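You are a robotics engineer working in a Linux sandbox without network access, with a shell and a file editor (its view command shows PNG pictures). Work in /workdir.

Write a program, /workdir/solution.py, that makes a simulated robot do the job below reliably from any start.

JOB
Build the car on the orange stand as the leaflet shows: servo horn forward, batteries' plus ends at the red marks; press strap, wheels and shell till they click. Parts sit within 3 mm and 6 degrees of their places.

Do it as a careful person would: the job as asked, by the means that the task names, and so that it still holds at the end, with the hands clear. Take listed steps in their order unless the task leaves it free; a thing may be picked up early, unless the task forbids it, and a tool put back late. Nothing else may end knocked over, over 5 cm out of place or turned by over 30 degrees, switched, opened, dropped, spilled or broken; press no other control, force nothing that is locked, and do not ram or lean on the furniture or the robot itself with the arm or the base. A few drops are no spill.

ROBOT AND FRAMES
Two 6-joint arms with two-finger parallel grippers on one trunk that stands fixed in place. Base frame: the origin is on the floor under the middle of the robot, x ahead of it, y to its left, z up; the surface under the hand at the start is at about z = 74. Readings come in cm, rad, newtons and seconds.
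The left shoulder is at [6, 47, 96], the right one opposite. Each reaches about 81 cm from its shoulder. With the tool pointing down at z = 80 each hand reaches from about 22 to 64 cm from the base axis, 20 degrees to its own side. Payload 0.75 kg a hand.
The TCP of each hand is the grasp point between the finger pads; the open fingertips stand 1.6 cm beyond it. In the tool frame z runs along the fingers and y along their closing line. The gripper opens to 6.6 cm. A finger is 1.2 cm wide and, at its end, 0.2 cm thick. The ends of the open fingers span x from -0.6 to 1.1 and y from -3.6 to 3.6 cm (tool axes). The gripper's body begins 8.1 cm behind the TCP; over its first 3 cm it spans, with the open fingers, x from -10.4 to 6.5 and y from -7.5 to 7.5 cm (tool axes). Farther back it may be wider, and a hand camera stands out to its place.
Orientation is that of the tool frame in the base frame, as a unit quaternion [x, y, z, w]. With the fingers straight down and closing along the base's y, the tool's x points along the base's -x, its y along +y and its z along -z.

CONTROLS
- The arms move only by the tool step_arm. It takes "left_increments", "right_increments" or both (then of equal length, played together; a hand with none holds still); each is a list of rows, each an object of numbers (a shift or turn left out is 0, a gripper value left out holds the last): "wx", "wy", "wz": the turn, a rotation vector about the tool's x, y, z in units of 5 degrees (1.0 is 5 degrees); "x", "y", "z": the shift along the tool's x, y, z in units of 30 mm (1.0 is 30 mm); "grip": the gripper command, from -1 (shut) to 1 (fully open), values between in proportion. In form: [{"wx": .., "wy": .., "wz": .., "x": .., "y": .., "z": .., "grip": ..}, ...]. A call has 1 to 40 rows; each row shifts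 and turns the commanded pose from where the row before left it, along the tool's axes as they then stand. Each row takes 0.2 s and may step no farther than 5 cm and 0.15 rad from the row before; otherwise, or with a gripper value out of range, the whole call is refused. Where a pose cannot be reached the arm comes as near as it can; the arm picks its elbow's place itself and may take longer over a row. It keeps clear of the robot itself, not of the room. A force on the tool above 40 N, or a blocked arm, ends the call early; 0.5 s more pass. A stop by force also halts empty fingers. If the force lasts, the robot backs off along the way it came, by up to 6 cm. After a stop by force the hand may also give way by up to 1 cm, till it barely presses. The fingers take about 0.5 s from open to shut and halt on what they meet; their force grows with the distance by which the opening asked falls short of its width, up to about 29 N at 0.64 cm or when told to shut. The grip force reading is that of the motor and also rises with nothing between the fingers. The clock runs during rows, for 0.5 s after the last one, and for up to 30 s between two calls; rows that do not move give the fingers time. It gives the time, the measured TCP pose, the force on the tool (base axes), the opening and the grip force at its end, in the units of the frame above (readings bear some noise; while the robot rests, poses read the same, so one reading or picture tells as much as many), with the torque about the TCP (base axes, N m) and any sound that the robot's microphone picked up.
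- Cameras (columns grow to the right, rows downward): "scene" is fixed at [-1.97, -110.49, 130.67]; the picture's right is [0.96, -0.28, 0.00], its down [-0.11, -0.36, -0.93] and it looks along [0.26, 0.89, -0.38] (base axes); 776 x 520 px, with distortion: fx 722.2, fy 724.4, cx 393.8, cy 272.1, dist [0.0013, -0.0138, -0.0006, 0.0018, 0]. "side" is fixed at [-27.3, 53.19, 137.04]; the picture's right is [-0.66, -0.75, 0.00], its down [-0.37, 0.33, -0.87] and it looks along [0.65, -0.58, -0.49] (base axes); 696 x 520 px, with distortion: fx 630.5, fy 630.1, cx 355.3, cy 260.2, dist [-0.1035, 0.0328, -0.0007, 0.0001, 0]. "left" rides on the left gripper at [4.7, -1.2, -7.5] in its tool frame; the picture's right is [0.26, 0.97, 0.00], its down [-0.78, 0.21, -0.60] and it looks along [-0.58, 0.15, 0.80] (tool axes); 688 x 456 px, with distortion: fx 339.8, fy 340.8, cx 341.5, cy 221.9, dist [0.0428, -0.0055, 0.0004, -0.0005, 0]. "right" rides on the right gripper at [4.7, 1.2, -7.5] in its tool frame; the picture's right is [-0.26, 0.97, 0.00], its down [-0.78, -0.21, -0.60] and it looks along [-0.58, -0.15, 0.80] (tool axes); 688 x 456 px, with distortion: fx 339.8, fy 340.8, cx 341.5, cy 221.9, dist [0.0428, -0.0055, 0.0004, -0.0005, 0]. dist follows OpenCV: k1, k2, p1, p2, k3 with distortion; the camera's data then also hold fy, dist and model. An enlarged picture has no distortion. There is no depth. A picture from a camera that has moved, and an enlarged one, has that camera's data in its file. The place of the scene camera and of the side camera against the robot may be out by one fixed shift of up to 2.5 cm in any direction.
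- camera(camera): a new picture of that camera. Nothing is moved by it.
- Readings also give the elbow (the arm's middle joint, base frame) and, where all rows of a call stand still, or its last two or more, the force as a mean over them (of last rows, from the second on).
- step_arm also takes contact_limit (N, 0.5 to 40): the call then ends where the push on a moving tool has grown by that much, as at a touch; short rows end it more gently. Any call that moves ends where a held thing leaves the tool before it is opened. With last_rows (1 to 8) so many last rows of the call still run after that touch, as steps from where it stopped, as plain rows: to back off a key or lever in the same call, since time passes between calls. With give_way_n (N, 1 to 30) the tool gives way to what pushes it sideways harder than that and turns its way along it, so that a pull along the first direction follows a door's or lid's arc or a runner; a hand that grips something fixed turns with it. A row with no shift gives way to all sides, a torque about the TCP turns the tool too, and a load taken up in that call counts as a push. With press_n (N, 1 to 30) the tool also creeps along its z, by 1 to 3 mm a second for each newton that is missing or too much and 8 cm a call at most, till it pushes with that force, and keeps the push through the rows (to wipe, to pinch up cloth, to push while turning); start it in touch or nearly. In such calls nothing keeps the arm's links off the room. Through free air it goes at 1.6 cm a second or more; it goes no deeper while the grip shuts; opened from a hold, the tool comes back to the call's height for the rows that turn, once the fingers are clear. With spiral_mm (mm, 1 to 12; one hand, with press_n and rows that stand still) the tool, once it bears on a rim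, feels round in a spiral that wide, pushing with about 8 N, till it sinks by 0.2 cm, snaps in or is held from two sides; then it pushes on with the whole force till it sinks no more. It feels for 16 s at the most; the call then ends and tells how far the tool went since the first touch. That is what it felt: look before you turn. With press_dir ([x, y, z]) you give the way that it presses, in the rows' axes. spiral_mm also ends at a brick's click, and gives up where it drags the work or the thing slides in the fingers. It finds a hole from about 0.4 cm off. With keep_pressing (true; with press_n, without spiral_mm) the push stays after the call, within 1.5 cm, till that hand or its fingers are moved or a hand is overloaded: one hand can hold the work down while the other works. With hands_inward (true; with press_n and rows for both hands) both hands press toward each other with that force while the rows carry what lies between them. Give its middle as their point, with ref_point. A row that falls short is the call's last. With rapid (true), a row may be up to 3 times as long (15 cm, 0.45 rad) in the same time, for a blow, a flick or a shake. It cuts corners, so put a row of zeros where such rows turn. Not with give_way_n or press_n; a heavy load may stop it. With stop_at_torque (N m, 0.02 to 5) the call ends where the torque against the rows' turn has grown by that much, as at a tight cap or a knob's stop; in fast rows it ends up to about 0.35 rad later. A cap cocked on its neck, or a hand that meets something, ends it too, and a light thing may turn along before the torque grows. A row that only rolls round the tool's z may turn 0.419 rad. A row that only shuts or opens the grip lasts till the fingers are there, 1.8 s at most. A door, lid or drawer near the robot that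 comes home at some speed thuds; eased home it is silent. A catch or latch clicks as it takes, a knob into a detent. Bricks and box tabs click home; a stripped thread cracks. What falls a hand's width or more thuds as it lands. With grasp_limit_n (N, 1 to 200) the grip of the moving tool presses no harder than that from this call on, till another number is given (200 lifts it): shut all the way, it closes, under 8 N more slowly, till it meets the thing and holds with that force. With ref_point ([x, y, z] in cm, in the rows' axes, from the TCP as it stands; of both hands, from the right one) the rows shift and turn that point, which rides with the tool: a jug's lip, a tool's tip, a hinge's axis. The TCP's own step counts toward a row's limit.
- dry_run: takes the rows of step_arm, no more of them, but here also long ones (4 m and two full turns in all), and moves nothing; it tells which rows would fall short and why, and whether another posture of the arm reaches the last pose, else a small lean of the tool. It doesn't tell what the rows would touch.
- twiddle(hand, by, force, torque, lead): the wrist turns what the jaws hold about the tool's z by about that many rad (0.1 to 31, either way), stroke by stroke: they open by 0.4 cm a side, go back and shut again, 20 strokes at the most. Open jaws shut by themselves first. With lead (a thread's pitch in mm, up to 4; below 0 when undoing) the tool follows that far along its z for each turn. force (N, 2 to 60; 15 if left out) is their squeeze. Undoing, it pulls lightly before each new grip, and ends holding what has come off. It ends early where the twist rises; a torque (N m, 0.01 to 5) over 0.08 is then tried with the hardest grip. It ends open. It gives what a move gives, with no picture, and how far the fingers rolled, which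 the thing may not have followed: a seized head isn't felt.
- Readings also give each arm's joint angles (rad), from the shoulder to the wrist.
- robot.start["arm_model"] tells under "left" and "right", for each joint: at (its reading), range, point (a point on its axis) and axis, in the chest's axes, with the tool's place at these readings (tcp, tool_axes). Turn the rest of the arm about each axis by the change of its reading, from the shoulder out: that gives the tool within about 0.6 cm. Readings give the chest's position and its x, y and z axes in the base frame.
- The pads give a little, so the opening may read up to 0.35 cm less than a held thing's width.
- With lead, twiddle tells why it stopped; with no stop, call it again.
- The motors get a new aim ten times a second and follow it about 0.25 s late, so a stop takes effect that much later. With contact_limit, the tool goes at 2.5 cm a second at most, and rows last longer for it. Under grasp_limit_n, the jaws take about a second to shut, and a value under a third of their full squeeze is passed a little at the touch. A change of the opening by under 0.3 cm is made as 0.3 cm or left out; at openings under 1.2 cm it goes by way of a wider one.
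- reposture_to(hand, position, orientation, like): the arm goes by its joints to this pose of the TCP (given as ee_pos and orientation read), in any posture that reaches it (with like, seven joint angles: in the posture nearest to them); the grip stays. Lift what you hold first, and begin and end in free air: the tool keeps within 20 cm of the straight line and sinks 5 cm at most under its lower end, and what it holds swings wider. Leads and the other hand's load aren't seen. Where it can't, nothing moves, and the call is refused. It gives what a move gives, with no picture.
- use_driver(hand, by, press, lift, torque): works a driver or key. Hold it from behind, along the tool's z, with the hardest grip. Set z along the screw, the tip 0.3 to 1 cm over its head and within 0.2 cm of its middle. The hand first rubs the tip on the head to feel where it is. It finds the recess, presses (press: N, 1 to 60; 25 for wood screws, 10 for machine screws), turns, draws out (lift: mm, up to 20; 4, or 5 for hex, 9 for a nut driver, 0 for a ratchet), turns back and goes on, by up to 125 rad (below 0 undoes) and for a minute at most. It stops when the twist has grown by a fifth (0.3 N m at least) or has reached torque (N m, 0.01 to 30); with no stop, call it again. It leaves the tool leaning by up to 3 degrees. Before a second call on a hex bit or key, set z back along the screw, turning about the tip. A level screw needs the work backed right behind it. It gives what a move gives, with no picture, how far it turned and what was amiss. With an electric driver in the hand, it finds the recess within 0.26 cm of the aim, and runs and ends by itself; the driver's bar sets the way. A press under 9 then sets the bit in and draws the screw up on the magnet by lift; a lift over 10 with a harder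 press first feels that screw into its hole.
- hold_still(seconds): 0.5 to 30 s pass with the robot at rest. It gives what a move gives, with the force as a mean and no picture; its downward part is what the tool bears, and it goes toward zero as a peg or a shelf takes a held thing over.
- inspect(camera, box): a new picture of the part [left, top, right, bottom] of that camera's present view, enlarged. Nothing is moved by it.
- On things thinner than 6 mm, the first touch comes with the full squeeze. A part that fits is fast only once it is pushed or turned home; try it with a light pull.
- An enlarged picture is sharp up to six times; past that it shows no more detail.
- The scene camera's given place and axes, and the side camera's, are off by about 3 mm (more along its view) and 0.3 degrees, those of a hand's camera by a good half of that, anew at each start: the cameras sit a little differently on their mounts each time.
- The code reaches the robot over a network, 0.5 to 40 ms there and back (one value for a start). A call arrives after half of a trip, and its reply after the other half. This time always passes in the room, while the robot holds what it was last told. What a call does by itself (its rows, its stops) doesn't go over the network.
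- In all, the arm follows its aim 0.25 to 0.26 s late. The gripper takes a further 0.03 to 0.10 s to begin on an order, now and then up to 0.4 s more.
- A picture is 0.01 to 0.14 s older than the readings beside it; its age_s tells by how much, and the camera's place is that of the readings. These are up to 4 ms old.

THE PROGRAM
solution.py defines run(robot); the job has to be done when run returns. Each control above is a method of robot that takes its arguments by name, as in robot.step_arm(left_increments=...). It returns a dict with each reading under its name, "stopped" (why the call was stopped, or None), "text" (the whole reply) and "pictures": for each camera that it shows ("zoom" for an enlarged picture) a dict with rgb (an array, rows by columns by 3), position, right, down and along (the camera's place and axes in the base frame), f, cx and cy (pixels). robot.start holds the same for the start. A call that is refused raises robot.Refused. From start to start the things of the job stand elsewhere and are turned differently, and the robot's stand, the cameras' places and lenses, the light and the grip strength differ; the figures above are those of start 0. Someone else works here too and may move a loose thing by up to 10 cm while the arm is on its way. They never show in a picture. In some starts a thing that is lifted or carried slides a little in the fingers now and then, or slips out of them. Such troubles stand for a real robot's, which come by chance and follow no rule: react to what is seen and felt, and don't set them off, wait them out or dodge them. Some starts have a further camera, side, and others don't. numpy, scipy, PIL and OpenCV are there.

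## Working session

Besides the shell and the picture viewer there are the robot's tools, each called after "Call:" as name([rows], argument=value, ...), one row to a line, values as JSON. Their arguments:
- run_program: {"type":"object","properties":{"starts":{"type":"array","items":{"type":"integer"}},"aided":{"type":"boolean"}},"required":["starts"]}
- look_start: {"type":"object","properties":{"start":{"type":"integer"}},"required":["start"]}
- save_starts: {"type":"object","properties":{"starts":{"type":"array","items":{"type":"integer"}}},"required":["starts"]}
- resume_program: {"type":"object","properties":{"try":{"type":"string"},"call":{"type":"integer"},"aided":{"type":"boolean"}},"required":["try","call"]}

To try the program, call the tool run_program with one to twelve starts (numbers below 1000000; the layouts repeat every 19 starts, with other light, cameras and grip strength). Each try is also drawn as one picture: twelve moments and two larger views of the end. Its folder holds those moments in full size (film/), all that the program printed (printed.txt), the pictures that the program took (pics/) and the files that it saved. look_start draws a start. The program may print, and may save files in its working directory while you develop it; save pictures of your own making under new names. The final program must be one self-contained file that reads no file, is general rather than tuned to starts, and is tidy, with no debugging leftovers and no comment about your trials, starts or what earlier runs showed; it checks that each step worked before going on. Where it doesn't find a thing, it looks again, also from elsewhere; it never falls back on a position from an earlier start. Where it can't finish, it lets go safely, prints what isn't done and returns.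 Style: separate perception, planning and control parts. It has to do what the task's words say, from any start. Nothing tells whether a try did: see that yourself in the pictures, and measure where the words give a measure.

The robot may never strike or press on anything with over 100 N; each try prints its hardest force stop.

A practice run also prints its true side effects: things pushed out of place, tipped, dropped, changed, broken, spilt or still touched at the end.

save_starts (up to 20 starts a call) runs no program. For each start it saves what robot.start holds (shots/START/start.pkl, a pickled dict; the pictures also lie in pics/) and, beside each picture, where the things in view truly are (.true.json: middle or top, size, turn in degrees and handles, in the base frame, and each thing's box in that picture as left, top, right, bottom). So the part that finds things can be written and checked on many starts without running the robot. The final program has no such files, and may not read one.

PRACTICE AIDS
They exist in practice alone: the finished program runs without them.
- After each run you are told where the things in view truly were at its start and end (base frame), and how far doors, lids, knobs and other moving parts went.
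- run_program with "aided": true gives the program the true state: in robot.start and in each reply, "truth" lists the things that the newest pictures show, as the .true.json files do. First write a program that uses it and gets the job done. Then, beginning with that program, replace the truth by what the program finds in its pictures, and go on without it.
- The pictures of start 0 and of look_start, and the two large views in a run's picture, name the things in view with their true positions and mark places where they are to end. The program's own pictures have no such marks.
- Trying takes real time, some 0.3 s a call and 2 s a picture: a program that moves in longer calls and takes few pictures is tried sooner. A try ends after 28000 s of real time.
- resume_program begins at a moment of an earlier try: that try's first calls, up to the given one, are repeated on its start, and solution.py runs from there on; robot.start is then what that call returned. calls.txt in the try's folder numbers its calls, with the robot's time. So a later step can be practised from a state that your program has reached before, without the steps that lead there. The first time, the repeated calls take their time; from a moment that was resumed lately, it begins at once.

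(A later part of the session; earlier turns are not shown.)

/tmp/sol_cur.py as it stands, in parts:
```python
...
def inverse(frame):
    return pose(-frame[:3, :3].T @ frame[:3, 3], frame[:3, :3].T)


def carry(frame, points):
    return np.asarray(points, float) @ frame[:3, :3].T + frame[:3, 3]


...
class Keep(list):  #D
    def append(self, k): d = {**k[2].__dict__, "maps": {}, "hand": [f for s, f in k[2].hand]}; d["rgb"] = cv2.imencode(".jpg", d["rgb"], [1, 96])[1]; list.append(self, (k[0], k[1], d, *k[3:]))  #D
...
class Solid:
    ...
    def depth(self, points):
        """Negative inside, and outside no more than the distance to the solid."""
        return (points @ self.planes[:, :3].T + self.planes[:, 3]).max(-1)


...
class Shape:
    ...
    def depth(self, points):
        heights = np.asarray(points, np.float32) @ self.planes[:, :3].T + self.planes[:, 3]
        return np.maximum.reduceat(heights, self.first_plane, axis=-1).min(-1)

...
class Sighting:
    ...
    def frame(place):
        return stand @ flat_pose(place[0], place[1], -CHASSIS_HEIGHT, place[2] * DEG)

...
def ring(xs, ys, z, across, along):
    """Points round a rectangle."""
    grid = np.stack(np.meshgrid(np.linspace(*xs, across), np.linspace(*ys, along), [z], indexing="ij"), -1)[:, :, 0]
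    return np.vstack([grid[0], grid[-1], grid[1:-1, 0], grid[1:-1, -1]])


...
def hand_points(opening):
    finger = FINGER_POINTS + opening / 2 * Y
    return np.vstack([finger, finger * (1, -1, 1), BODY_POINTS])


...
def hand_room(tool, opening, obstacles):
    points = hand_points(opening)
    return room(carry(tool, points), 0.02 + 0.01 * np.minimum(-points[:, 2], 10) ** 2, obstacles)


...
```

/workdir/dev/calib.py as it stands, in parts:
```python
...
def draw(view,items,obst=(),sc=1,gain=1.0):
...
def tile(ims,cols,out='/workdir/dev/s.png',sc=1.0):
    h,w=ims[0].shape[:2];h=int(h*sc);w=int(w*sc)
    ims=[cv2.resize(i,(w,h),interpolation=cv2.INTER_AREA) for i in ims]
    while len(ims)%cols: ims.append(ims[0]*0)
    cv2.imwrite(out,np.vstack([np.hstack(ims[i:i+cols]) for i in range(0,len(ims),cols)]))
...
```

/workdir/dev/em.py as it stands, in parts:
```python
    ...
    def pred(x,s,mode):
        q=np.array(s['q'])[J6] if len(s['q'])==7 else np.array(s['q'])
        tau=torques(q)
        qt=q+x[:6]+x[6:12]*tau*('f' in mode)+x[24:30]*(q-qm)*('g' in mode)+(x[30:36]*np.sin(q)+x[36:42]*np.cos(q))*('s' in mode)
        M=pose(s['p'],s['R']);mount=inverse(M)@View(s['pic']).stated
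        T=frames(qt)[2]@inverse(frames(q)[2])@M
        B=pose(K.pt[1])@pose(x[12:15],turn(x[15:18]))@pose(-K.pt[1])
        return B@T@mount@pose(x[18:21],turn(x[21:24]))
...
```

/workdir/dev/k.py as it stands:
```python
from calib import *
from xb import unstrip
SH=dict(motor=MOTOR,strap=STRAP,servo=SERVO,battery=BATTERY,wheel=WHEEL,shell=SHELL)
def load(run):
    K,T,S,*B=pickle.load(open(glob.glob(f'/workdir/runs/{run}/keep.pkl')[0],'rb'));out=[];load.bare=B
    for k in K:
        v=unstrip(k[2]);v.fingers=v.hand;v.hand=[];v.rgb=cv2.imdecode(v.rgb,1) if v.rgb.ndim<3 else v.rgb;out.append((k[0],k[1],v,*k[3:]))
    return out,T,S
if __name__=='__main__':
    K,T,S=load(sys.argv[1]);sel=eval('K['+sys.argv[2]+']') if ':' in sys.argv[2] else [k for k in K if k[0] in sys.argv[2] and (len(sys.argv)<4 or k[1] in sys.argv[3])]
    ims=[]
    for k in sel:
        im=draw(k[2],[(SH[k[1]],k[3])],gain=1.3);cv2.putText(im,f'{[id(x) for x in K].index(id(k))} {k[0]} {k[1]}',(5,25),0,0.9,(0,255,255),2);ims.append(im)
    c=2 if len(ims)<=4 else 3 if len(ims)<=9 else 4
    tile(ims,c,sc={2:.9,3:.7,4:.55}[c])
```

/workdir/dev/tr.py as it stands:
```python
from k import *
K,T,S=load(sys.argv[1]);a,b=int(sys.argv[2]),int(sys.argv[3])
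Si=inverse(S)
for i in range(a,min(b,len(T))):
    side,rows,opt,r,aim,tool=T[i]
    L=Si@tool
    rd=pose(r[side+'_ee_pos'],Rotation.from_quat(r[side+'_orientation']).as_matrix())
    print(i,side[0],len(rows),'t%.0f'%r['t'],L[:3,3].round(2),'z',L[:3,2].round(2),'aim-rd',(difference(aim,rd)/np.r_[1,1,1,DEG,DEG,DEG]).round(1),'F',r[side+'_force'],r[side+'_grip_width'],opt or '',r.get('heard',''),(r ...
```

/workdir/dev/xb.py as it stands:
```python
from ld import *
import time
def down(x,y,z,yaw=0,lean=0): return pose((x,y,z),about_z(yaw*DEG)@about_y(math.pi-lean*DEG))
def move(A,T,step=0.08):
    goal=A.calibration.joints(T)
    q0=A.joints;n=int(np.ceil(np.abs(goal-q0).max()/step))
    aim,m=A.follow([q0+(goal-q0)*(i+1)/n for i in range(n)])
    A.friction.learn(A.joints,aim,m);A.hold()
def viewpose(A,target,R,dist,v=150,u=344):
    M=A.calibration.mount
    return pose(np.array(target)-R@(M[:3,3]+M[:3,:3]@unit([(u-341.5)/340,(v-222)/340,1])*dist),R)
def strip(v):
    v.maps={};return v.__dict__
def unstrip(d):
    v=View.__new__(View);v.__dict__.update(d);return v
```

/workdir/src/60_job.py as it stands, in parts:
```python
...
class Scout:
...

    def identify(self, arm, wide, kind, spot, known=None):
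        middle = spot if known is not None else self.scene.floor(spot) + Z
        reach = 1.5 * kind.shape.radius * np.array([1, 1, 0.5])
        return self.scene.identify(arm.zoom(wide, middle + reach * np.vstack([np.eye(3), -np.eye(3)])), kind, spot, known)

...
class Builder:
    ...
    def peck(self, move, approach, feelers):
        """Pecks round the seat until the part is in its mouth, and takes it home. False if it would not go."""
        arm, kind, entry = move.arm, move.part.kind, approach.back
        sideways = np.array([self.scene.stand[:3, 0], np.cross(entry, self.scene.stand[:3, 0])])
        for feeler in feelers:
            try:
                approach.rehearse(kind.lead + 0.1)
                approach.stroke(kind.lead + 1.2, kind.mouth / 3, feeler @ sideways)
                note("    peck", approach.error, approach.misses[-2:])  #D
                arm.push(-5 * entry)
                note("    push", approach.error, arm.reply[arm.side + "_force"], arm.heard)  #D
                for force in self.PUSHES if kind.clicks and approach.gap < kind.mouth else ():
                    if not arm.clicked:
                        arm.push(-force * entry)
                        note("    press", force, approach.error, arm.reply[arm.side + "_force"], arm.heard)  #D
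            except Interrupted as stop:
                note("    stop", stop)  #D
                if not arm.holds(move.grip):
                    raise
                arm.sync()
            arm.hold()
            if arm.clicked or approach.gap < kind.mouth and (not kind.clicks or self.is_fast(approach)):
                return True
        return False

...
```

Call:
run_program(starts=[0,2,3], aided=true)

```text
start 0: the program ran to its end; ended at 2546 s after 1419 calls; force stops 6, the hardest at 40 N; side effects: none; picture: runs/029_start0/film.png
truly, at the start (base frame, cm): club motor middle [41.6, 11.0, 74.8], turned 62.0 degrees; steering servo middle [35.3, 7.3, 74.9], turned -17.0 degrees; race battery middle [43.5, -19.6, 74.9], turned 90.0 degrees; race battery middle [43.5, -23.8, 74.9], turned 90.0 degrees; race battery middle [43.5, -28.0, 74.9], turned 90.0 degrees; race battery middle [43.5, -32.2, 74.9], turned 90.0 degrees; motor strap middle [40.7, 2.3, 74.6], turned -160.0 degrees; race wheel middle [29.5, -19.7, 75.6], turned 0.0 degrees; race wheel middle [29.5, -24.3, 75.6], turned 0.0 degrees; race wheel middle [29.5, 14.3, 75.6], turned 180.0 degrees; race wheel middle [29.5, 9.7, 75.6], turned 180.0 degrees; blue body shell middle [41.3, 27.9, 75.9], turned -132.0 degrees; model car leaflet middle [56.2, -8.6, 88.3], turned -88.0 degrees
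truly, at the end (base frame, cm): club motor middle [42.2, -5.0, 80.0], turned 180.0 degrees; steering servo middle [38.5, 3.8, 75.0], turned 137.0 degrees; race battery middle [37.8, -7.0, 79.8], turned 90.0 degrees; race battery middle [37.7, -2.9, 79.8], turned 90.0 degrees; race battery middle [37.7, -5.7, 79.8], turned -90.0 degrees; race battery middle [37.8, -4.3, 79.8], turned -90.0 degrees; motor strap middle [41.2, 1.8, 74.6], turned -131.0 degrees; race wheel middle [43.5, -8.0, 80.0], turned 0.0 degrees; race wheel middle [34.1, -8.0, 80.0], turned 0.0 degrees; race wheel middle [34.1, -2.0, 80.0], turned 180.0 degrees; race wheel middle [29.5, 9.7, 75.6], turned 180.0 degrees; blue body shell middle [38.7, -5.0, 81.1], turned 91.0 degrees; white paint pot middle [53.8, -52.8, 76.2], turned -87.0 degrees; green paint pot middle [53.0, -58.0, 76.2], turned -85.0 degrees; red paint pot middle [58.5, -50.5, 76.2], turned -110.0 degrees; junior prize cup middle [46.5, -72.5, 78.9], turned -81.0 degrees
The car is built.
time 2530 sim 2546.2 moves 33 setbacks 37 MB 245

start 2: the program ran to its end; ended at 3214 s after 1607 calls; force stops 0; side effects: none; picture: runs/029_start2/film.png
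truly, at the start (base frame, cm): club motor middle [56.9, 25.9, 74.8], turned 68.0 degrees; steering servo middle [52.2, 13.5, 74.9], turned -173.0 degrees; race battery middle [53.5, -19.6, 74.9], turned 90.0 degrees; race battery middle [53.5, -23.8, 74.9], turned 90.0 degrees; race battery middle [53.5, -28.0, 74.9], turned 90.0 degrees; race battery middle [53.5, -32.2, 74.9], turned 90.0 degrees; motor strap middle [53.5, 21.0, 74.6], turned 165.0 degrees; race wheel middle [39.5, -19.7, 75.6], turned 0.0 degrees; race wheel middle [39.5, -24.3, 75.6], turned 0.0 degrees; race wheel middle [39.5, 14.3, 75.6], turned 180.0 degrees; race wheel middle [39.5, 9.7, 75.6], turned 180.0 degrees; blue body shell middle [49.6, 3.3, 75.9], turned 88.0 degrees; model car leaflet middle [66.4, -5.0, 88.3], turned -90.0 degrees
truly, at the end (base frame, cm): club motor middle [52.2, -5.0, 80.0], turned -180.0 degrees; steering servo middle [44.1, -5.0, 80.2], turned 90.0 degrees; race battery middle [47.7, -6.4, 80.5], turned 90.0 degrees; race battery middle [47.7, -4.4, 79.8], turned -90.0 degrees; race battery middle [47.7, -5.6, 79.8], turned -90.0 degrees; race battery middle [47.8, -7.1, 79.8], turned -90.0 degrees; motor strap middle [45.8, 9.5, 74.6], turned 113.0 degrees; race wheel middle [53.5, -8.0, 80.0], turned 0.0 degrees; race wheel middle [44.1, -8.0, 80.0], turned 0.0 degrees; race wheel middle [44.1, -2.0, 80.0], turned -180.0 degrees; race wheel middle [3.6, -22.4, 5.8], turned 56.0 degrees; blue body shell middle [42.5, -2.0, 80.2], turned -114.0 degrees; white paint pot middle [63.8, -52.8, 76.2], turned -87.0 degrees; green paint pot middle [63.0, -58.0, 76.2], turned -85.0 degrees; junior prize cup middle [56.5, -72.5, 78.9], turned -81.0 degrees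; red paint pot middle [68.5, -50.5, 76.2], turned -110.0 degrees
The car is built.
time 5513 sim 3213.5 moves 26 setbacks 41 MB 241

start 3: the program ran to its end; ended at 2041 s after 977 calls; force stops 0; side effects: none; picture: runs/029_start3/film.png
truly, at the start (base frame, cm): club motor middle [42.9, 0.6, 74.8], turned -5.0 degrees; steering servo middle [33.8, 1.3, 74.9], turned -98.0 degrees; race battery middle [43.5, -24.6, 74.9], turned 90.0 degrees; race battery middle [43.5, -28.8, 74.9], turned 90.0 degrees; race battery middle [43.5, -33.0, 74.9], turned 90.0 degrees; race battery middle [43.5, -37.2, 74.9], turned 90.0 degrees; motor strap middle [28.1, 18.6, 74.6], turned 37.0 degrees; race wheel middle [29.5, -24.7, 75.6], turned 0.0 degrees; race wheel middle [29.5, -29.3, 75.6], turned 0.0 degrees; race wheel middle [29.5, 9.3, 75.6], turned 180.0 degrees; race wheel middle [29.5, 4.7, 75.6], turned 180.0 degrees; blue body shell middle [47.8, 21.5, 75.9], turned -73.0 degrees; model car leaflet middle [55.8, -8.1, 88.3], turned -87.0 degrees
truly, at the end (base frame, cm): club motor middle [42.1, -10.0, 80.0], turned -180.0 degrees; steering servo middle [35.0, -2.4, 75.0], turned -160.0 degrees; race battery middle [37.8, -9.3, 79.8], turned -90.0 degrees; race battery middle [37.7, -10.7, 79.8], turned -90.0 degrees; race battery middle [37.8, -12.1, 79.8], turned -90.0 degrees; race battery middle [42.9, -14.6, 74.5], turned -97.0 degrees; motor strap middle [41.8, -10.0, 80.4], turned -89.0 degrees; race wheel middle [34.1, -13.0, 80.0], turned 0.0 degrees; race wheel middle [43.5, -13.0, 80.0], turned 0.0 degrees; race wheel middle [34.1, -7.0, 80.0], turned 180.0 degrees; race wheel middle [43.5, -7.0, 80.0], turned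 180.0 degrees; blue body shell middle [38.7, -10.0, 81.1], turned 90.0 degrees; white paint pot middle [53.8, -57.8, 76.2], turned -87.0 degrees; green paint pot middle [53.0, -63.0, 76.2], turned -85.0 degrees; red paint pot middle [58.5, -55.5, 76.2], turned -110.0 degrees; blue paint pot middle [59.2, -60.0, 76.2], turned -115.0 degrees
The car is built.
time 2713 sim 2040.8 moves 32 setbacks 27 MB 250
```

```bash
cd /workdir; for s in 0 2 3; do echo "== $s"; grep "^@@\|^##\|^!!" runs/029_start$s/log.txt | sed 's/the commanded pose is now the measured one//; s/Setback //; s/ cost.*//; s/Interrupted //' | tr -s ' ' | grep -v "forced drop" | sed 's/ call [0-9]*$//' | uniq -c | sed 's/^ *1 //' | cut -c1-190 | awk '/^##/{ $0=substr($0,1,index($0," to [")) } {print}'; done
```

```text
== 0
## motor left False from [40.3 11.35 74.77] 
@@ drop motor tool [-5.9 9.21 0.8 ] [((32.6, 6.1, 74.8), 0, -84.0)]
## motor right True from [31.15 5.72 74.77] 
## motor strap left False from [39.2 2.39 74.63] 
@@ drop motor strap tool [-0.89 6.41 0.69] [((41.0, 1.9, 74.6), 0, -148.0)]
## motor strap right True from [39.54 1.92 74.63] 
!! stopped in row 4 (right hand): the force on the tool passed its limit at 40 N (the readings are from after the stop);
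## motor strap right True from [39.51 1.91 74.63] 
!! stopped in row 4 (right hand): the force on the tool passed its limit at 40 N (the readings are from after the stop);
## motor strap right True from [39.54 1.89 74.64] 
!! stopped in row 2 (right hand): the force on the tool passed its limit at 40 N (the readings are from after the stop);
## motor strap right True from [39.53 1.89 74.63] 
!! stopped in row 4 (right hand): the force on the tool passed its limit at 40 N (the readings are from after the stop);
## motor strap right True from [39.49 1.88 74.63] 
!! stopped in row 4 (right hand): the force on the tool passed its limit at 40 N (the readings are from after the stop);
## motor strap right True from [39.53 1.89 74.63] 
!! stopped in row 4 (right hand): the force on the tool passed its limit at 40 N (the readings are from after the stop);
@@ SKIP motor strap [((41.0, 1.9, 74.6), 0, -148.0)]
## steering servo right True from [33.82 7.34 74.85] 
@@ drop steering servo tool [-3.68 4.07 3.38] [((38.5, 3.8, 75.0), 90, 137.0)]
      6 !! no servo can be reached
@@ SKIP steering servo [((38.5, 3.8, 75.0), 90, 137.0)]
## battery in bay 1 right True from [ 42.06 -19.62 74.92] 
@@ drop battery in bay 1 tool [ 3.64 -11.42 -1.95] [((44.4, -15.0, 74.5), 90, -158.0), ((43.5, -23.8, 74.9), 90, 90.0), ((43.5, -28.0, 74.9), 90, 90.0), ((43.5, -32.2, 74.9), 90, 90.0)]
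## battery in bay 1 right True from [ 43.09 -15.2 74.52] 
## battery in bay 3 right True from [ 42.07 -23.8 74.92] 
@@ drop battery in bay 3 tool [-0.97 0.28 3.86] [((37.8, -7.0, 79.8), 90, 90.0), ((38.1, -3.0, 80.3), 90, -152.0), ((43.5, -28.0, 74.9), 90, 90.0), ((43.5, -32.2, 74.9), 90, 90.0)]
## battery in bay 3 right True from [ 42.07 -27.99 74.92] 
!! the battery does not go in
## battery in bay 3 right True from [ 42.07 -32.16 74.92] 
## battery in bay 2 right True from [ 41.97 -28.03 75.08] 
@@ drop battery in bay 2 tool [ 4.57 -12.77 -1.94] [((37.8, -7.0, 79.8), 90, 90.0), ((34.4, 4.0, 74.5), 90, 52.0), ((43.3, -23.9, 74.9), 90, -167.0), ((37.8, -4.3, 79.8), 90, -90.0)]
## battery in bay 2 right True from [ 41.89 -23.97 74.92] 
!! Lost the battery is not where it was
## battery in bay 2 right True from [ 41.85 -23.97 74.92] 
!! Lost the battery is not where it was
## battery in bay 2 right True from [ 41.84 -23.88 74.92] 
## battery in bay 2 right True from [32.32 4.54 74.52] 
!! the battery has moved
## battery in bay 2 right True from [32.94 4.02 74.52] 
!! the battery does not go in
@@ SKIP battery in bay 2 [((37.8, -7.0, 79.8), 90, 90.0), ((34.3, 4.0, 74.5), 90, 51.0), ((37.7, -5.7, 79.8), 90, -90.0), ((37.8, -4.3, 79.8), 90, -90.0)]
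## battery in bay 4 right True from [32.83 4.02 74.52] 
@@ drop battery in bay 4 tool [-3.01 7.24 -2.17] [((37.8, -7.0, 79.8), 90, 90.0), ((34.5, 3.5, 74.5), 90, 64.0), ((37.7, -5.7, 79.8), 90, -90.0), ((37.8, -4.3, 79.8), 90, -90.0)]
## battery in bay 4 right True from [33.04 3.5 74.52] 
@@ SKIP battery in bay 2 [((37.8, -7.0, 79.8), 90, 90.0), ((37.7, -2.9, 79.8), 90, 90.0), ((37.7, -5.7, 79.8), 90, -90.0), ((37.8, -4.3, 79.8), 90, -90.0)]
## front left wheel right True from [ 27.98 -19.69 75.63] 
@@ drop front left wheel tool [-5.12 -6.57 0.12] [((32.8, -13.6, 75.3), 90, -5.0), ((29.5, -24.3, 75.6), 90, 0.0), ((29.5, 14.3, 75.6), 90, 180.0), ((29.5, 9.7, 75.6), 90, 180.0)]
## front left wheel right True from [ 27.99 -24.29 75.63] 
## rear left wheel right True from [ 31.27 -13.66 75.24] 
!! the wheel has moved
## rear left wheel right True from [ 31.27 -13.67 75.24] 
@@ drop rear left wheel tool [ 4.83 -4.14 2.07] [((41.6, -9.6, 75.3), 90, 2.0), ((34.1, -8.0, 80.0), 90, 0.0), ((29.5, 14.3, 75.6), 90, 180.0), ((29.5, 9.7, 75.6), 90, 180.0)]
## rear left wheel right True from [27.98 9.66 75.63] 
!! Lost the wheel is not where it was
## rear left wheel right True from [40.08 -9.59 75.24] 
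## front right wheel left True from [27.98 14.26 75.63] 
@@ drop front right wheel tool [-4.61 3.98 2.34] [((43.5, -8.0, 80.0), 90, 0.0), ((34.1, -8.0, 80.0), 90, 0.0), ((33.5, 2.3, 75.3), 90, -177.0), ((29.5, 9.7, 75.6), 90, 180.0)]
## front right wheel right True from [32.04 2.34 75.24] 
      7 !! no wheel can be reached
@@ SKIP rear right wheel [((43.5, -8.0, 80.0), 90, 0.0), ((34.1, -8.0, 80.0), 90, 0.0), ((34.1, -2.0, 80.0), 90, 180.0), ((29.5, 9.7, 75.6), 90, 180.0)]
## body shell left False from [39.79 27.86 74. ] 
@@ drop body shell tool [-3.08 9.53 6.3 ] [((38.3, 5.6, 76.1), 3, -164.0)]
## body shell right True from [36.88 5.69 74. ] 
== 2
## motor left False from [57.54 26.3 74.77] 
@@ drop motor tool [-1.86 14.82 0.85] [((49.4, 13.5, 74.8), 0, 11.0)]
## motor left False from [50.36 13.65 74.77] 
## motor right True from [37.01 1.04 74.93] 
## motor strap left False from [54.05 21.03 74.63] 
@@ drop motor strap tool [-7.93 9.29 0.68] [((45.8, 9.5, 74.6), 180, 113.0)]
      2 !! no strap can be reached
## motor strap left False from [45.14 8.99 74.63] 
!! the strap has moved
      3 !! no strap can be reached
@@ SKIP motor strap [((45.8, 9.5, 74.6), 180, 113.0)]
## steering servo left False from [52.64 13.49 74.85] 
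@@ drop steering servo tool [-1.49 13.38 0.68] [((48.8, 9.6, 74.9), 0, 149.0)]
## steering servo left False from [49.28 9.59 74.85] 
## steering servo right True from [36.56 0.24 74.71] 
## battery in bay 1 right True from [ 54.07 -32.16 74.92] 
@@ drop battery in bay 1 tool [-1.07 -3.24 4.03] [((53.5, -19.6, 74.9), 90, 90.0), ((53.5, -23.8, 74.9), 90, 90.0), ((53.5, -28.0, 74.9), 90, 90.0), ((51.4, -12.1, 74.5), 90, -95.0)]
## battery in bay 1 right True from [ 51.84 -12.14 74.52] 
!! the fingers missed the battery
## battery in bay 1 right True from [ 51.78 -12.1 74.52] 
!! the fingers missed the battery
## battery in bay 1 right True from [ 51.78 -12.27 74.52] 
!! stopped in row 4 (right hand): the held thing left the tool;
## battery in bay 1 right True from [ 54.05 -19.62 74.92] 
!! the battery does not go in
## battery in bay 1 right True from [ 54.06 -27.98 74.92] 
!! the battery does not go in
@@ SKIP battery in bay 1 [((53.5, -19.6, 74.9), 90, 90.0), ((53.5, -23.8, 74.9), 90, 90.0), ((53.6, -28.0, 74.9), 90, 90.0), ((47.7, -7.0, 79.8), 90, -90.0)]
## battery in bay 3 right True from [ 54.16 -28.03 74.99] 
@@ drop battery in bay 3 tool [-1.67 0.73 4.18] [((53.5, -19.6, 74.9), 90, 90.0), ((53.5, -23.8, 74.9), 90, 90.0), ((49.4, -4.8, 80.7), 117, 20.0), ((47.7, -7.0, 79.8), 90, -90.0)]
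## battery in bay 3 right True from [ 54.06 -23.81 74.92] 
## battery in bay 2 right True from [ 54.04 -19.67 74.86] 
@@ drop battery in bay 2 tool [ 0.02 -0.58 4.43] [((43.6, -24.8, 74.5), 90, -117.0), ((47.7, -4.4, 79.8), 90, -90.0), ((47.8, -5.7, 79.8), 90, -90.0), ((47.7, -7.0, 79.8), 90, -90.0)]
## battery in bay 2 right True from [ 44.15 -24.79 74.52] 
      7 !! no battery can be reached
@@ SKIP battery in bay 4 [((47.6, -6.4, 80.5), 90, 90.0), ((47.7, -4.4, 79.8), 90, -90.0), ((47.7, -5.7, 79.8), 90, -90.0), ((47.7, -7.1, 79.8), 90, -90.0)]
## front left wheel right True from [ 39.96 -19.66 75.63] 
@@ drop front left wheel tool [-4.46 -4.05 1.92] [((44.1, -9.6, 75.3), 90, -1.0), ((39.5, -24.3, 75.6), 90, 0.0), ((39.5, 14.3, 75.6), 90, 180.0), ((39.5, 9.7, 75.6), 90, 180.0)]
## front left wheel right True from [ 39.96 -24.26 75.63] 
## rear left wheel right True from [44.63 -9.58 75.24] 
@@ drop rear left wheel tool [ 3.22 -5.28 3.95] [((49.2, -11.8, 75.3), 90, 0.0), ((44.1, -8.0, 80.0), 90, 0.0), ((39.5, 14.3, 75.6), 90, 180.0), ((39.5, 9.7, 75.6), 90, 180.0)]
## rear left wheel right True from [ 49.7 -11.81 75.24] 
## front right wheel left True from [39.98 9.69 75.63] 
@@ drop front right wheel tool [-5.35 6.78 2.47] [((53.5, -8.0, 80.0), 90, 0.0), ((44.1, -8.0, 80.0), 90, 0.0), ((39.5, 14.3, 75.6), 90, 180.0), ((3.6, -22.4, 5.8), 90, 56.0)]
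## front right wheel left True from [39.98 14.29 75.63] 
      7 !! no wheel can be reached
@@ SKIP rear right wheel [((53.5, -8.0, 80.0), 90, 0.0), ((44.1, -8.0, 80.0), 90, 0.0), ((44.1, -2.0, 80.0), 90, 180.0), ((3.6, -22.4, 5.8), 90, 56.0)]
## body shell left False from [50.07 3.35 74. ] 
@@ drop body shell tool [-6.98 1.93 4.9 ] [((42.6, -2.2, 80.3), 41, -111.0)]
      2 !! no shell can be reached
## body shell right False from [43.71 -2.58 74. ] 
!! Lost the shell is not where it was
      3 !! no shell can be reached
@@ SKIP body shell [((42.5, -2.0, 80.2), 40, -114.0)]
== 3
## motor right True from [43.89 -0.47 74.77] 
@@ drop motor tool [ 4.44 8.96 -2.73] [((43.3, 0.0, 74.8), 0, -65.0)]
## motor right True from [43.91 -1.37 74.77] 
## motor strap left False from [28.7 17.6 74.63] 
@@ drop motor strap tool [-9.62 17.4 0.98] [((29.0, 12.6, 74.6), 0, 36.0)]
## motor strap left False from [29.55 11.66 74.63] 
## motor strap right True from [27.88 -0.89 74.61] 
## steering servo right True from [34.35 0.24 74.85] 
@@ drop steering servo tool [-4.51 8.93 -2.31] [((35.0, -2.4, 75.0), 90, -160.0)]
      6 !! no servo can be reached
@@ SKIP steering servo [((35.0, -2.4, 75.0), 90, -160.0)]
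## battery in bay 1 right True from [ 44.06 -38.15 74.92] 
@@ drop battery in bay 1 tool [ 4.79 -17.92 -0.24] [((43.5, -24.6, 74.9), 90, 90.0), ((43.5, -29.0, 74.9), 90, 90.0), ((43.5, -33.0, 74.9), 90, 90.0), ((47.0, -25.8, 74.8), 99, 133.0)]
## battery in bay 1 right True from [ 44.07 -33.97 74.92] 
## battery in bay 3 right True from [ 44.06 -25.62 74.92] 
@@ drop battery in bay 3 tool [ 4.76 -14.07 -0.29] [((41.3, -24.7, 74.9), 90, 97.0), ((43.5, -29.0, 74.9), 90, 90.0), ((37.8, -12.1, 79.8), 90, -90.0), ((47.2, -26.7, 74.8), 98, 117.0)]
## battery in bay 3 right True from [ 41.96 -25.82 74.92] 
## battery in bay 2 right True from [ 44.07 -29.78 74.92] 
@@ drop battery in bay 2 tool [ 3.22 -8.3 -1.62] [((37.8, -9.3, 79.8), 90, -90.0), ((42.2, -20.0, 74.5), 90, -99.0), ((37.8, -12.1, 79.8), 90, -90.0), ((47.2, -26.7, 74.8), 98, 117.0)]
!! no battery can be reached
## battery in bay 2 right True from [ 42.73 -20.95 74.52] 
## battery in bay 4 right True from [ 48.11 -27.86 74.52] 
@@ drop battery in bay 4 tool [ 2.26 -1.03 4.12] [((37.8, -9.3, 79.8), 90, -90.0), ((37.7, -10.7, 79.8), 90, -90.0), ((37.8, -12.1, 79.8), 90, -90.0), ((42.9, -14.6, 74.5), 90, -97.0)]
## battery in bay 4 right True from [ 43.45 -15.58 74.52] 
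!! Lost the battery is not where it was
## battery in bay 4 right True from [ 43.44 -15.59 74.52] 
!! Lost the battery is not where it was
## battery in bay 4 right True from [ 43.45 -15.61 74.52] 
!! Lost the battery is not where it was
## battery in bay 4 right True from [ 43.46 -15.56 74.52] 
!! Lost the battery is not where it was
## battery in bay 4 right True from [ 43.43 -15.6 74.52] 
!! Lost the battery is not where it was
## battery in bay 4 right True from [ 43.43 -15.59 74.52] 
!! Lost the battery is not where it was
@@ SKIP battery in bay 4 [((37.8, -9.3, 79.8), 90, -90.0), ((37.7, -10.7, 79.8), 90, -90.0), ((37.8, -12.1, 79.8), 90, -90.0), ((42.9, -14.6, 74.5), 90, -97.0)]
## front left wheel right True from [ 30. -25.65 75.63] 
@@ drop front left wheel tool [-5.83 -7.84 -1.8 ] [((31.4, -21.5, 75.3), 90, -2.0), ((29.5, -29.3, 75.6), 90, 0.0), ((29.5, 9.3, 75.6), 90, 180.0), ((29.5, 4.7, 75.6), 90, 180.0)]
## front left wheel right True from [ 31.98 -22.55 75.24] 
## rear left wheel right True from [ 29.99 -30.25 75.63] 
@@ drop rear left wheel tool [ -0.1 -10.09 -1.68] [((34.1, -13.0, 80.0), 90, 0.0), ((35.3, -24.1, 75.3), 90, 0.0), ((29.5, 9.3, 75.6), 90, 180.0), ((29.5, 4.7, 75.6), 90, 180.0)]
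## rear left wheel right True from [ 35.8 -25.17 75.24] 
## front right wheel right True from [29.97 3.69 75.63] 
@@ drop front right wheel tool [-4.56 4.29 2.17] [((34.1, -13.0, 80.0), 90, 0.0), ((43.5, -13.0, 80.0), 90, 0.0), ((29.5, 9.3, 75.6), 90, 180.0), ((34.1, -5.4, 75.3), 90, 179.0)]
## front right wheel left True from [29.97 8.29 75.63] 
## rear right wheel right True from [34.59 -6.35 75.24] 
!! the wheel has moved
## rear right wheel right True from [34.59 -6.35 75.24] 
@@ drop rear right wheel tool [4.89 4.06 1.85] [((34.1, -13.0, 80.0), 90, 0.0), ((43.5, -13.0, 80.0), 90, 0.0), ((34.1, -7.0, 80.0), 90, 180.0), ((43.9, -5.8, 75.3), 90, -180.0)]
## rear right wheel right True from [44.07 -6.73 75.24] 
!! the wheel has moved
## rear right wheel left True from [44.36 -6.75 75.24] 
## body shell left False from [48.26 20.56 74. ] 
@@ drop body shell tool [-4.65 16.22 5.79] [((38.0, 9.6, 75.9), 0, -127.0)]
## body shell left False from [38.52 8.63 74. ] 
## body shell right True from [27.48 -6.46 73.93] 
```

```bash
cd /workdir; f(){ awk -v a="$2" -v n=$3 'index($0,a){f=1} f&&n-->0' runs/029_start$1/log.txt | cut -c1-130 | tr -s ' '; echo; }; f 0 "@@ drop steering" 14; f 3 "@@ drop steering" 14; f 0 "## motor strap right" 9; f 3 "## battery in bay 4 right True from [ 43.45" 9; f 2 "## battery in bay 1 right True from [ 51.84" 22; f 0 "## rear left wheel right True from [27.98" 8;  f 0 "## battery in bay 2 right True from [ 41.89" 8
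```

```text
@@ drop steering servo tool [-3.68 4.07 3.38] [((38.5, 3.8, 75.0), 90, 137.0)]
!! Interrupted forced drop call 224
 search ['servo'] [32. -1.5] right True
 see servo [37.07 3.87 74.99] yaw 156 up -0.00 0.82 0.65 1.00
!! Setback no servo can be reached call 226
 search ['servo'] [27. -2.] right True
 see servo [37.09 3.86 74.99] yaw 150 up -0.00 0.75 0.59 1.00
!! Setback no servo can be reached call 227
 search ['servo'] [26.5 -2.5] right True
 see servo [37.09 3.86 74.99] yaw 155 up -0.00 0.74 0.59 1.00
!! Setback no servo can be reached call 228
 search ['servo'] [26.5 -2. ] right True
 see servo [37.08 3.85 74.99] yaw 155 up -0.00 0.73 0.57 1.00
!! Setback no servo can be reached call 229

@@ drop steering servo tool [-4.51 8.93 -2.31] [((35.0, -2.4, 75.0), 90, -160.0)]
!! Interrupted forced drop call 229
 search ['servo'] [35. 1.] right True
 see servo [35.48 -3.3 74.99] yaw -121 up -0.00 0.84 0.78 1.00
!! Setback no servo can be reached call 231
 search ['servo'] [38. 3.] right True
 see servo [35.47 -3.29 74.99] yaw -179 up 0.00 0.88 0.76 1.00
!! Setback no servo can be reached call 232
 search ['servo'] [37.5 3. ] right True
 see servo [35.36 -3.38 74.99] yaw -153 up -0.00 0.83 0.76 1.00
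!! Setback no servo can be reached call 233
 search ['servo'] [37. 3.] right True
 see servo [35.47 -3.29 74.99] yaw 159 up 0.00 0.86 0.76 1.00
!! Setback no servo can be reached call 234

## motor strap right True from [39.54 1.92 74.63] to [40.31 -4.98 80.41] cost 2.67 call 109
 see strap [39.51 1.91 74.63] yaw 121 up 1.00 0.94 0.85 1.00
 settle [ 0.23 0.72 -1.32]
!! Interrupted stopped in row 4 (right hand): the force on the tool passed its limit at 40 N (the readings are from after the stop
## motor strap right True from [39.51 1.91 74.63] to [40.31 -4.98 80.41] cost 2.21 call 118
 see strap [39.54 1.89 74.64] yaw 121 up 1.00 0.92 0.88 1.00
 settle [ 0.3 0.78 -1.23]
 settle [ 0.23 0.68 -1.32]
!! Interrupted stopped in row 4 (right hand): the force on the tool passed its limit at 40 N (the readings are from after the stop

## battery in bay 4 right True from [ 43.45 -15.58 74.52] to [38.42 -8.95 80.29] cost 2.87 call 379
 see battery [ 43.44 -15.59 74.52] yaw -7 up 1.00 0.85 0.26 1.00
!! Lost the battery is not where it was call 381
 search ['battery'] [ 44. -13.5] right True
 see battery [ 43.44 -15.59 74.52] yaw -6 up 1.00 0.75 0.45 1.00
## battery in bay 4 right True from [ 43.44 -15.59 74.52] to [38.42 -8.95 80.29] cost 2.87 call 384
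 see battery [ 43.44 -15.59 74.52] yaw -7 up 1.00 0.84 0.27 1.00
!! Lost the battery is not where it was call 386
 search ['battery'] [ 43.5 -14. ] right True

## battery in bay 1 right True from [ 51.84 -12.14 74.52] to [48.04 -7.09 80.29] cost 0.54 call 204
 see battery [ 51.78 -12.1 74.52] yaw 175 up 1.00 0.83 0.53 1.00
 settle [-0.46 -0.06 -0.49]
 settle [-0.32 -0.17 -0.34]
 settle [-0.39 -0.03 -0.53]
 settle [-0.58 -0.06 -0.45]
 settle [-0.47 -0.13 -0.37]
 settle [-0.43 -0.04 -0.53]
 settle [-0.37 -0.05 -0.49]
 settle [-0.3 -0.04 -0.53]
 settle [-0.12 -0.2 -0.31]
 settle [-0.22 -0.11 -0.38]
 settle [-0.37 -0.03 -0.51]
 settle [-0.14 -0.22 -0.24]
 settle [-0.22 -0.17 -0.27]
 settle [-0.38 -0.07 -0.37]
 settle [-0.25 -0.08 -0.33]
 settle [-0.26 -0.13 -0.36]
 settle [-0.31 -0.06 -0.35]
 settle [-0.43 -0.05 -0.42]
 settle [-0.29 -0.19 -0.29]
 settle [-0.46 -0.06 -0.42]

## rear left wheel right True from [27.98 9.66 75.63] to [42.02 -7.98 80. ] cost 1.73 call 692
 see wheel [28.01 9.63 75.63] yaw 0 up 1.00 0.33 0.98 1.00
!! Lost the wheel is not where it was call 693
 search ['wheel'] [27. 5.5] right True
 see wheel [63.46 15.17 74.49] yaw -143 up -0.00 0.09 0.91 1.00
 see wheel [48.28 3.05 74.49] yaw 24 up 0.00 0.77 0.49 0.28
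 see wheel [38.75 2.36 75.24] yaw 7 up 1.00 0.38 0.00 1.00
 search ['wheel'] [18. 5.] right True

## battery in bay 2 right True from [ 41.89 -23.97 74.92] to [36.46 -5.7 80.28] cost 0.94 call 423
 see battery [ 41.82 -23.98 74.92] yaw -76 up 1.00 0.95 0.29 1.00
!! Lost the battery is not where it was call 424
 search ['battery'] [ 33.5 -23.5] right True
 see battery [ 41.85 -23.95 74.92] yaw -77 up 1.00 0.86 0.30 1.00
 search ['battery'] [41.5 -9. ] right True
 see battery [ 41.85 -23.97 74.92] yaw -77 up 1.00 0.96 0.37 1.00
## battery in bay 2 right True from [ 41.85 -23.97 74.92] to [36.46 -5.7 80.28] cost 0.94 call 427
```

```bash
cd /workdir/dev; python - <<'E'
from k import *
ims=[]
def add(run,pred,n=1):
    K,T,S=load(run)
    for i,k in [(i,k) for i,k in enumerate(K) if k[0]=='identify' and pred(k)][:n]:
        im=draw(k[2],[(SH[k[1]],k[3])],gain=1.3);cv2.putText(im,f'{run} {i}',(5,25),0,0.9,(0,255,255),2);ims.append(im)
near=lambda k,p,d=0.3:np.linalg.norm(k[3][:2,3]-p)<d
cl=lambda k:np.linalg.norm(k[2].frame[:3,3]-k[3][:3,3])<18
add('029_start0',lambda k:k[1]=='servo' and near(k,(37.08,3.86)))
add('029_start3',lambda k:k[1]=='servo' and near(k,(35.47,-3.3)),2)
add('029_start3',lambda k:k[1]=='battery' and near(k,(43.44,-15.59)) and cl(k))
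add('029_start0',lambda k:k[1]=='battery' and near(k,(41.82,-23.98),0.04) and cl(k))
add('029_start0',lambda k:k[1]=='wheel' and near(k,(28.01,9.63)) and cl(k))
add('029_start2',lambda k:k[1]=='battery' and near(k,(51.78,-12.1)) and cl(k))
add('029_start0',lambda k:k[1]=='strap' and near(k,(39.51,1.91)) and cl(k))
add('029_start2',lambda k:k[1]=='strap' and near(k,(45.14,8.99),2))
tile(ims,3,sc=.68)
E
python tr.py 029_start0 109 118 | cut -c1-170
```

```text
109 l 30 t321 [-7.11 51.   17.68] z [ 0. -0. -1.] aim-rd [ 0.1 -0.   0.5 -0.  -0.8 -0.2] F [6.2, 0.5, 2.4] 6.59   
110 r 32 t328 [ 2.75  6.62 -0.66] z [-0.07  0.11 -0.99] aim-rd [ 0.2  0.4  1.6  1.5 -1.1 -0.2] F [-15.3, -19.0, -1.3] 6.56   
111 r 7 t331 [ 2.64  6.66 -1.86] z [-0.06  0.11 -0.99] aim-rd [ 0.2  0.5  1.5  1.5 -1.   0.1] F [-15.3, -18.1, -0.3] 3.78   
112 r 4 t332 [ 2.55  6.58 -2.19] z [-0.07  0.11 -0.99] aim-rd [-0.   0.3  0.4  0.4 -0.3  0.3] F [4.0, 3.7, 5.1] 3.74   
113 r 9 t334 [ 2.77  6.83 -2.78] z [-0.05  0.12 -0.99] aim-rd [-0.3  0.3 -0.1  0.1  0.2  0.2] F [-8.3, -13.2, 8.4] 3.71   
114 r 4 t336 [ 2.8   6.86 -2.85] z [-0.06  0.12 -0.99] aim-rd [-0.3  0.3  0.1  0.2 -0.   0.5] F [-1.8, -5.3, 6.9] 3.71   
115 r 12 t339 [ 2.88  7.29 -3.34] z [-0.05  0.13 -0.99] aim-rd [-0.4 -0.  -0.7 -0.5  0.5  0.6] F [-8.0, -11.2, 11.5] 3.68   
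116 r 4 t340 [ 2.87  7.21 -3.26] z [-0.05  0.12 -0.99] aim-rd [-0.3  0.   1.5 -0.1  0.1  0.7] F [-11.9, -15.9, -0.5] 3.71   
117 r 9 t344 [ 2.79  7.17 -0.88] z [-0.05  0.13 -0.99] aim-rd [ 0.4  0.5  2.1  1.6 -1.2 -0.1] F [13.9, 18.7, -0.2] 3.42   
```

View /workdir/dev/s.png

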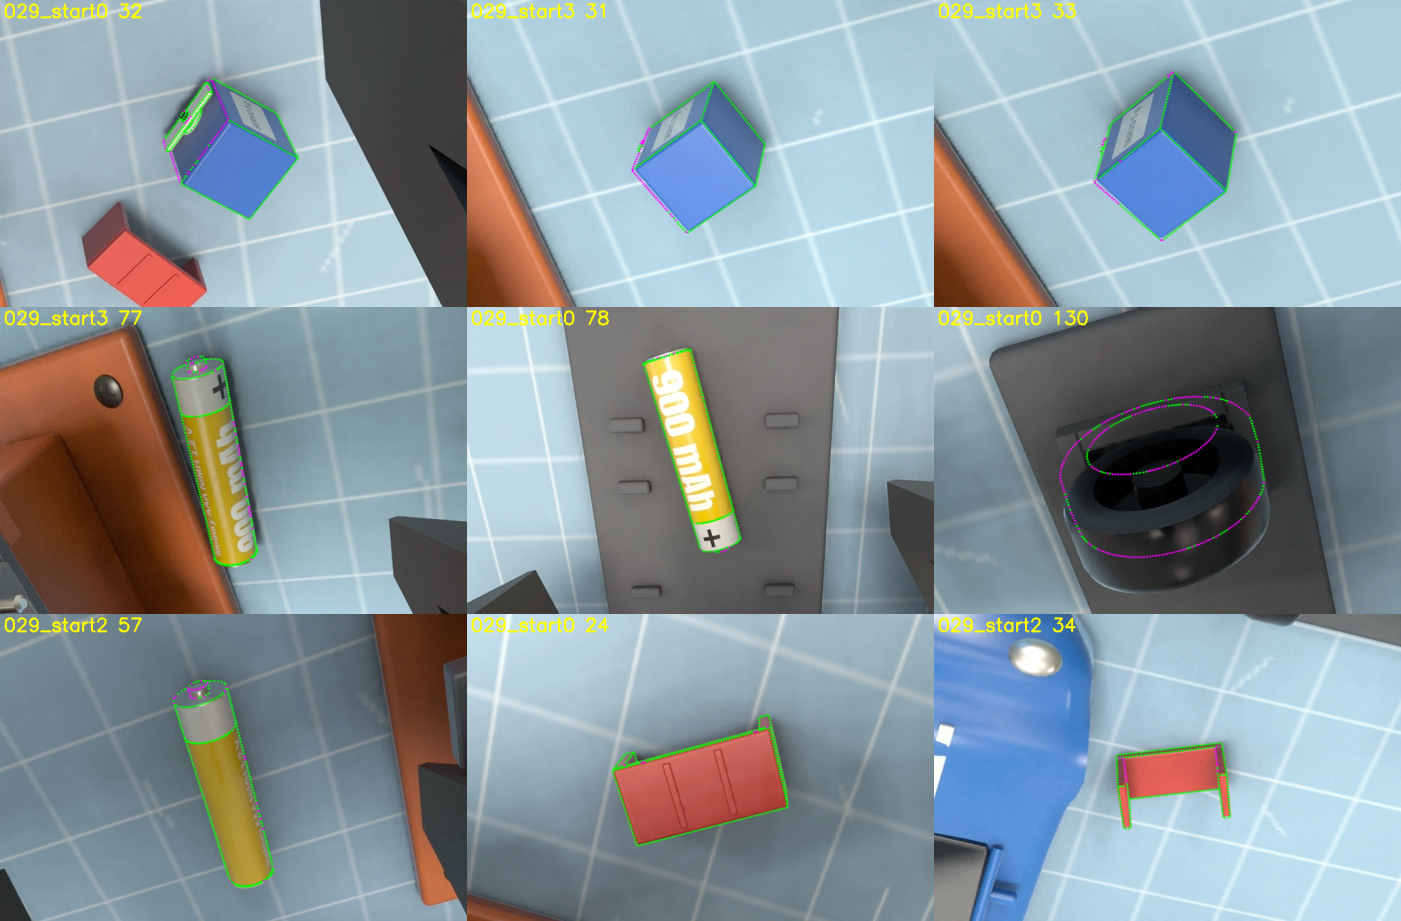

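```bash
cd /workdir/dev; python - <<'E'
from k import *
def dense(op):
    F=np.vstack([ring((-0.495-0.36*up,0.495+0.195*up),(0.1*up,0.15+0.45*up),-up,15,6) for up in np.arange(0,9.7,0.15)])+op/2*Y
    return np.vstack([F,F*(1,-1,1)])
def show(run,idx):
    K,T,S=load(run)
    for i in idx:
        side,rows,opt,r,aim,tool=T[i];op=r[side+'_grip_width'];P=dense(op);W=carry(inverse(S)@tool,P);d=STAND.depth(W);j=d.argmin()
        Q=hand_points(op);dq=STAND.depth(carry(inverse(S)@tool,Q))
        print(i,(inverse(S)@tool)[:3,3],'op',op,'taper %.2f'%d[j],P[j],W[j],'model %.2f'%dq.min(),Q[dq.argmin()],'room %.2f'%hand_room(tool,op,[(STAND,S)]))
show('029_start0',range(111,117))
show('029_start2',range(206,216))
E
```

```text
111 [ 2.64  6.66 -1.86] op 3.78 taper 0.16 [-1.36 -3.12 -2.4 ] [0.85 3.61 0.32] model 0.17 [-1.32 -3.07 -2.3 ] room 0.10
112 [ 2.55  6.58 -2.19] op 3.74 taper 0.06 [-1.41 -3.17 -2.55] [0.75 3.45 0.15] model 0.09 [-1.32 -3.05 -2.3 ] room 0.01
113 [ 2.77  6.83 -2.78] op 3.71 taper 0.04 [-1.28 -3.49 -3.3 ] [0.63 3.53 0.26] model 0.18 [-1.61 -3.4  -3.1 ] room 0.06
114 [ 2.8   6.86 -2.85] op 3.71 taper 0.05 [-1.28 -3.49 -3.3 ] [0.67 3.58 0.22] model 0.22 [-1.61 -3.4  -3.1 ] room 0.10
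115 [ 2.88  7.29 -3.34] op 3.68 taper 0.03 [-1.67 -3.75 -3.9 ] [0.72 3.44 0.2 ] model 0.27 [-1.61 -3.38 -3.1 ] room 0.16
116 [ 2.87  7.21 -3.26] op 3.71 taper 0.04 [-1.63 -3.69 -3.75] [0.73 3.45 0.15] model 0.25 [-1.61 -3.4  -3.1 ] room 0.13
206 [ 1.64 -6.95 -2.6 ] op 2.39 taper 0.44 [ 1.17  2.9  -3.45] [ 0.25 -3.94  0.67] model 0.58 [ 1.1   2.74 -3.1 ] room 0.46
207 [ 1.45 -7.13 -4.05] op 2.37 taper 0.08 [ 1.37  3.36 -4.5 ] [-0.18 -3.61  0.23] model 0.30 [ 2.7   3.69 -4.5 ] room 0.07
208 [ 2.4  -6.72 -3.17] op 2.39 taper 0.23 [ 1.23  3.03 -3.75] [ 0.92 -3.6   0.41] model 0.41 [ 2.7  3.7 -4.5] room 0.18
209 [ 2.34 -7.12 -4.26] op 2.39 taper -0.01 [ 1.4   3.44 -4.65] [ 0.68 -3.51  0.17] model 0.07 [ 2.7  3.7 -4.5] room -0.15
210 [ 1.74 -6.95 -3.78] op 2.37 taper 0.03 [ 1.31  3.23 -4.2 ] [ 0.2  -3.56  0.21] model 0.10 [ 2.7   3.69 -4.5 ] room -0.12
211 [ 2.21 -7.22 -4.43] op 2.31 taper 0.05 [ 1.46  3.53 -4.95] [ 0.4  -3.52  0.27] model 0.27 [ 2.7   3.66 -4.5 ] room 0.05
212 [ 2.07 -7.02 -3.95] op 2.35 taper 0.05 [ 1.34  3.28 -4.35] [ 0.43 -3.58  0.18] model 0.19 [ 2.7   3.67 -4.5 ] room -0.03
213 [ 2.27 -7.08 -4.23] op 2.21 taper 0.07 [ 1.4   3.35 -4.65] [ 0.47 -3.6   0.17] model 0.29 [ 2.7  3.6 -4.5] room 0.06
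214 [ 1.84 -7.   -3.89] op 2.37 taper 0.02 [ 1.34  3.29 -4.35] [ 0.19 -3.55  0.22] model 0.18 [ 2.7   3.69 -4.5 ] room -0.05
215 [ 2.47 -7.13 -4.29] op 2.23 taper 0.04 [ 1.43  3.42 -4.8 ] [ 0.66 -3.54  0.26] model 0.04 [ 2.7   3.62 -4.5 ] room -0.18
```

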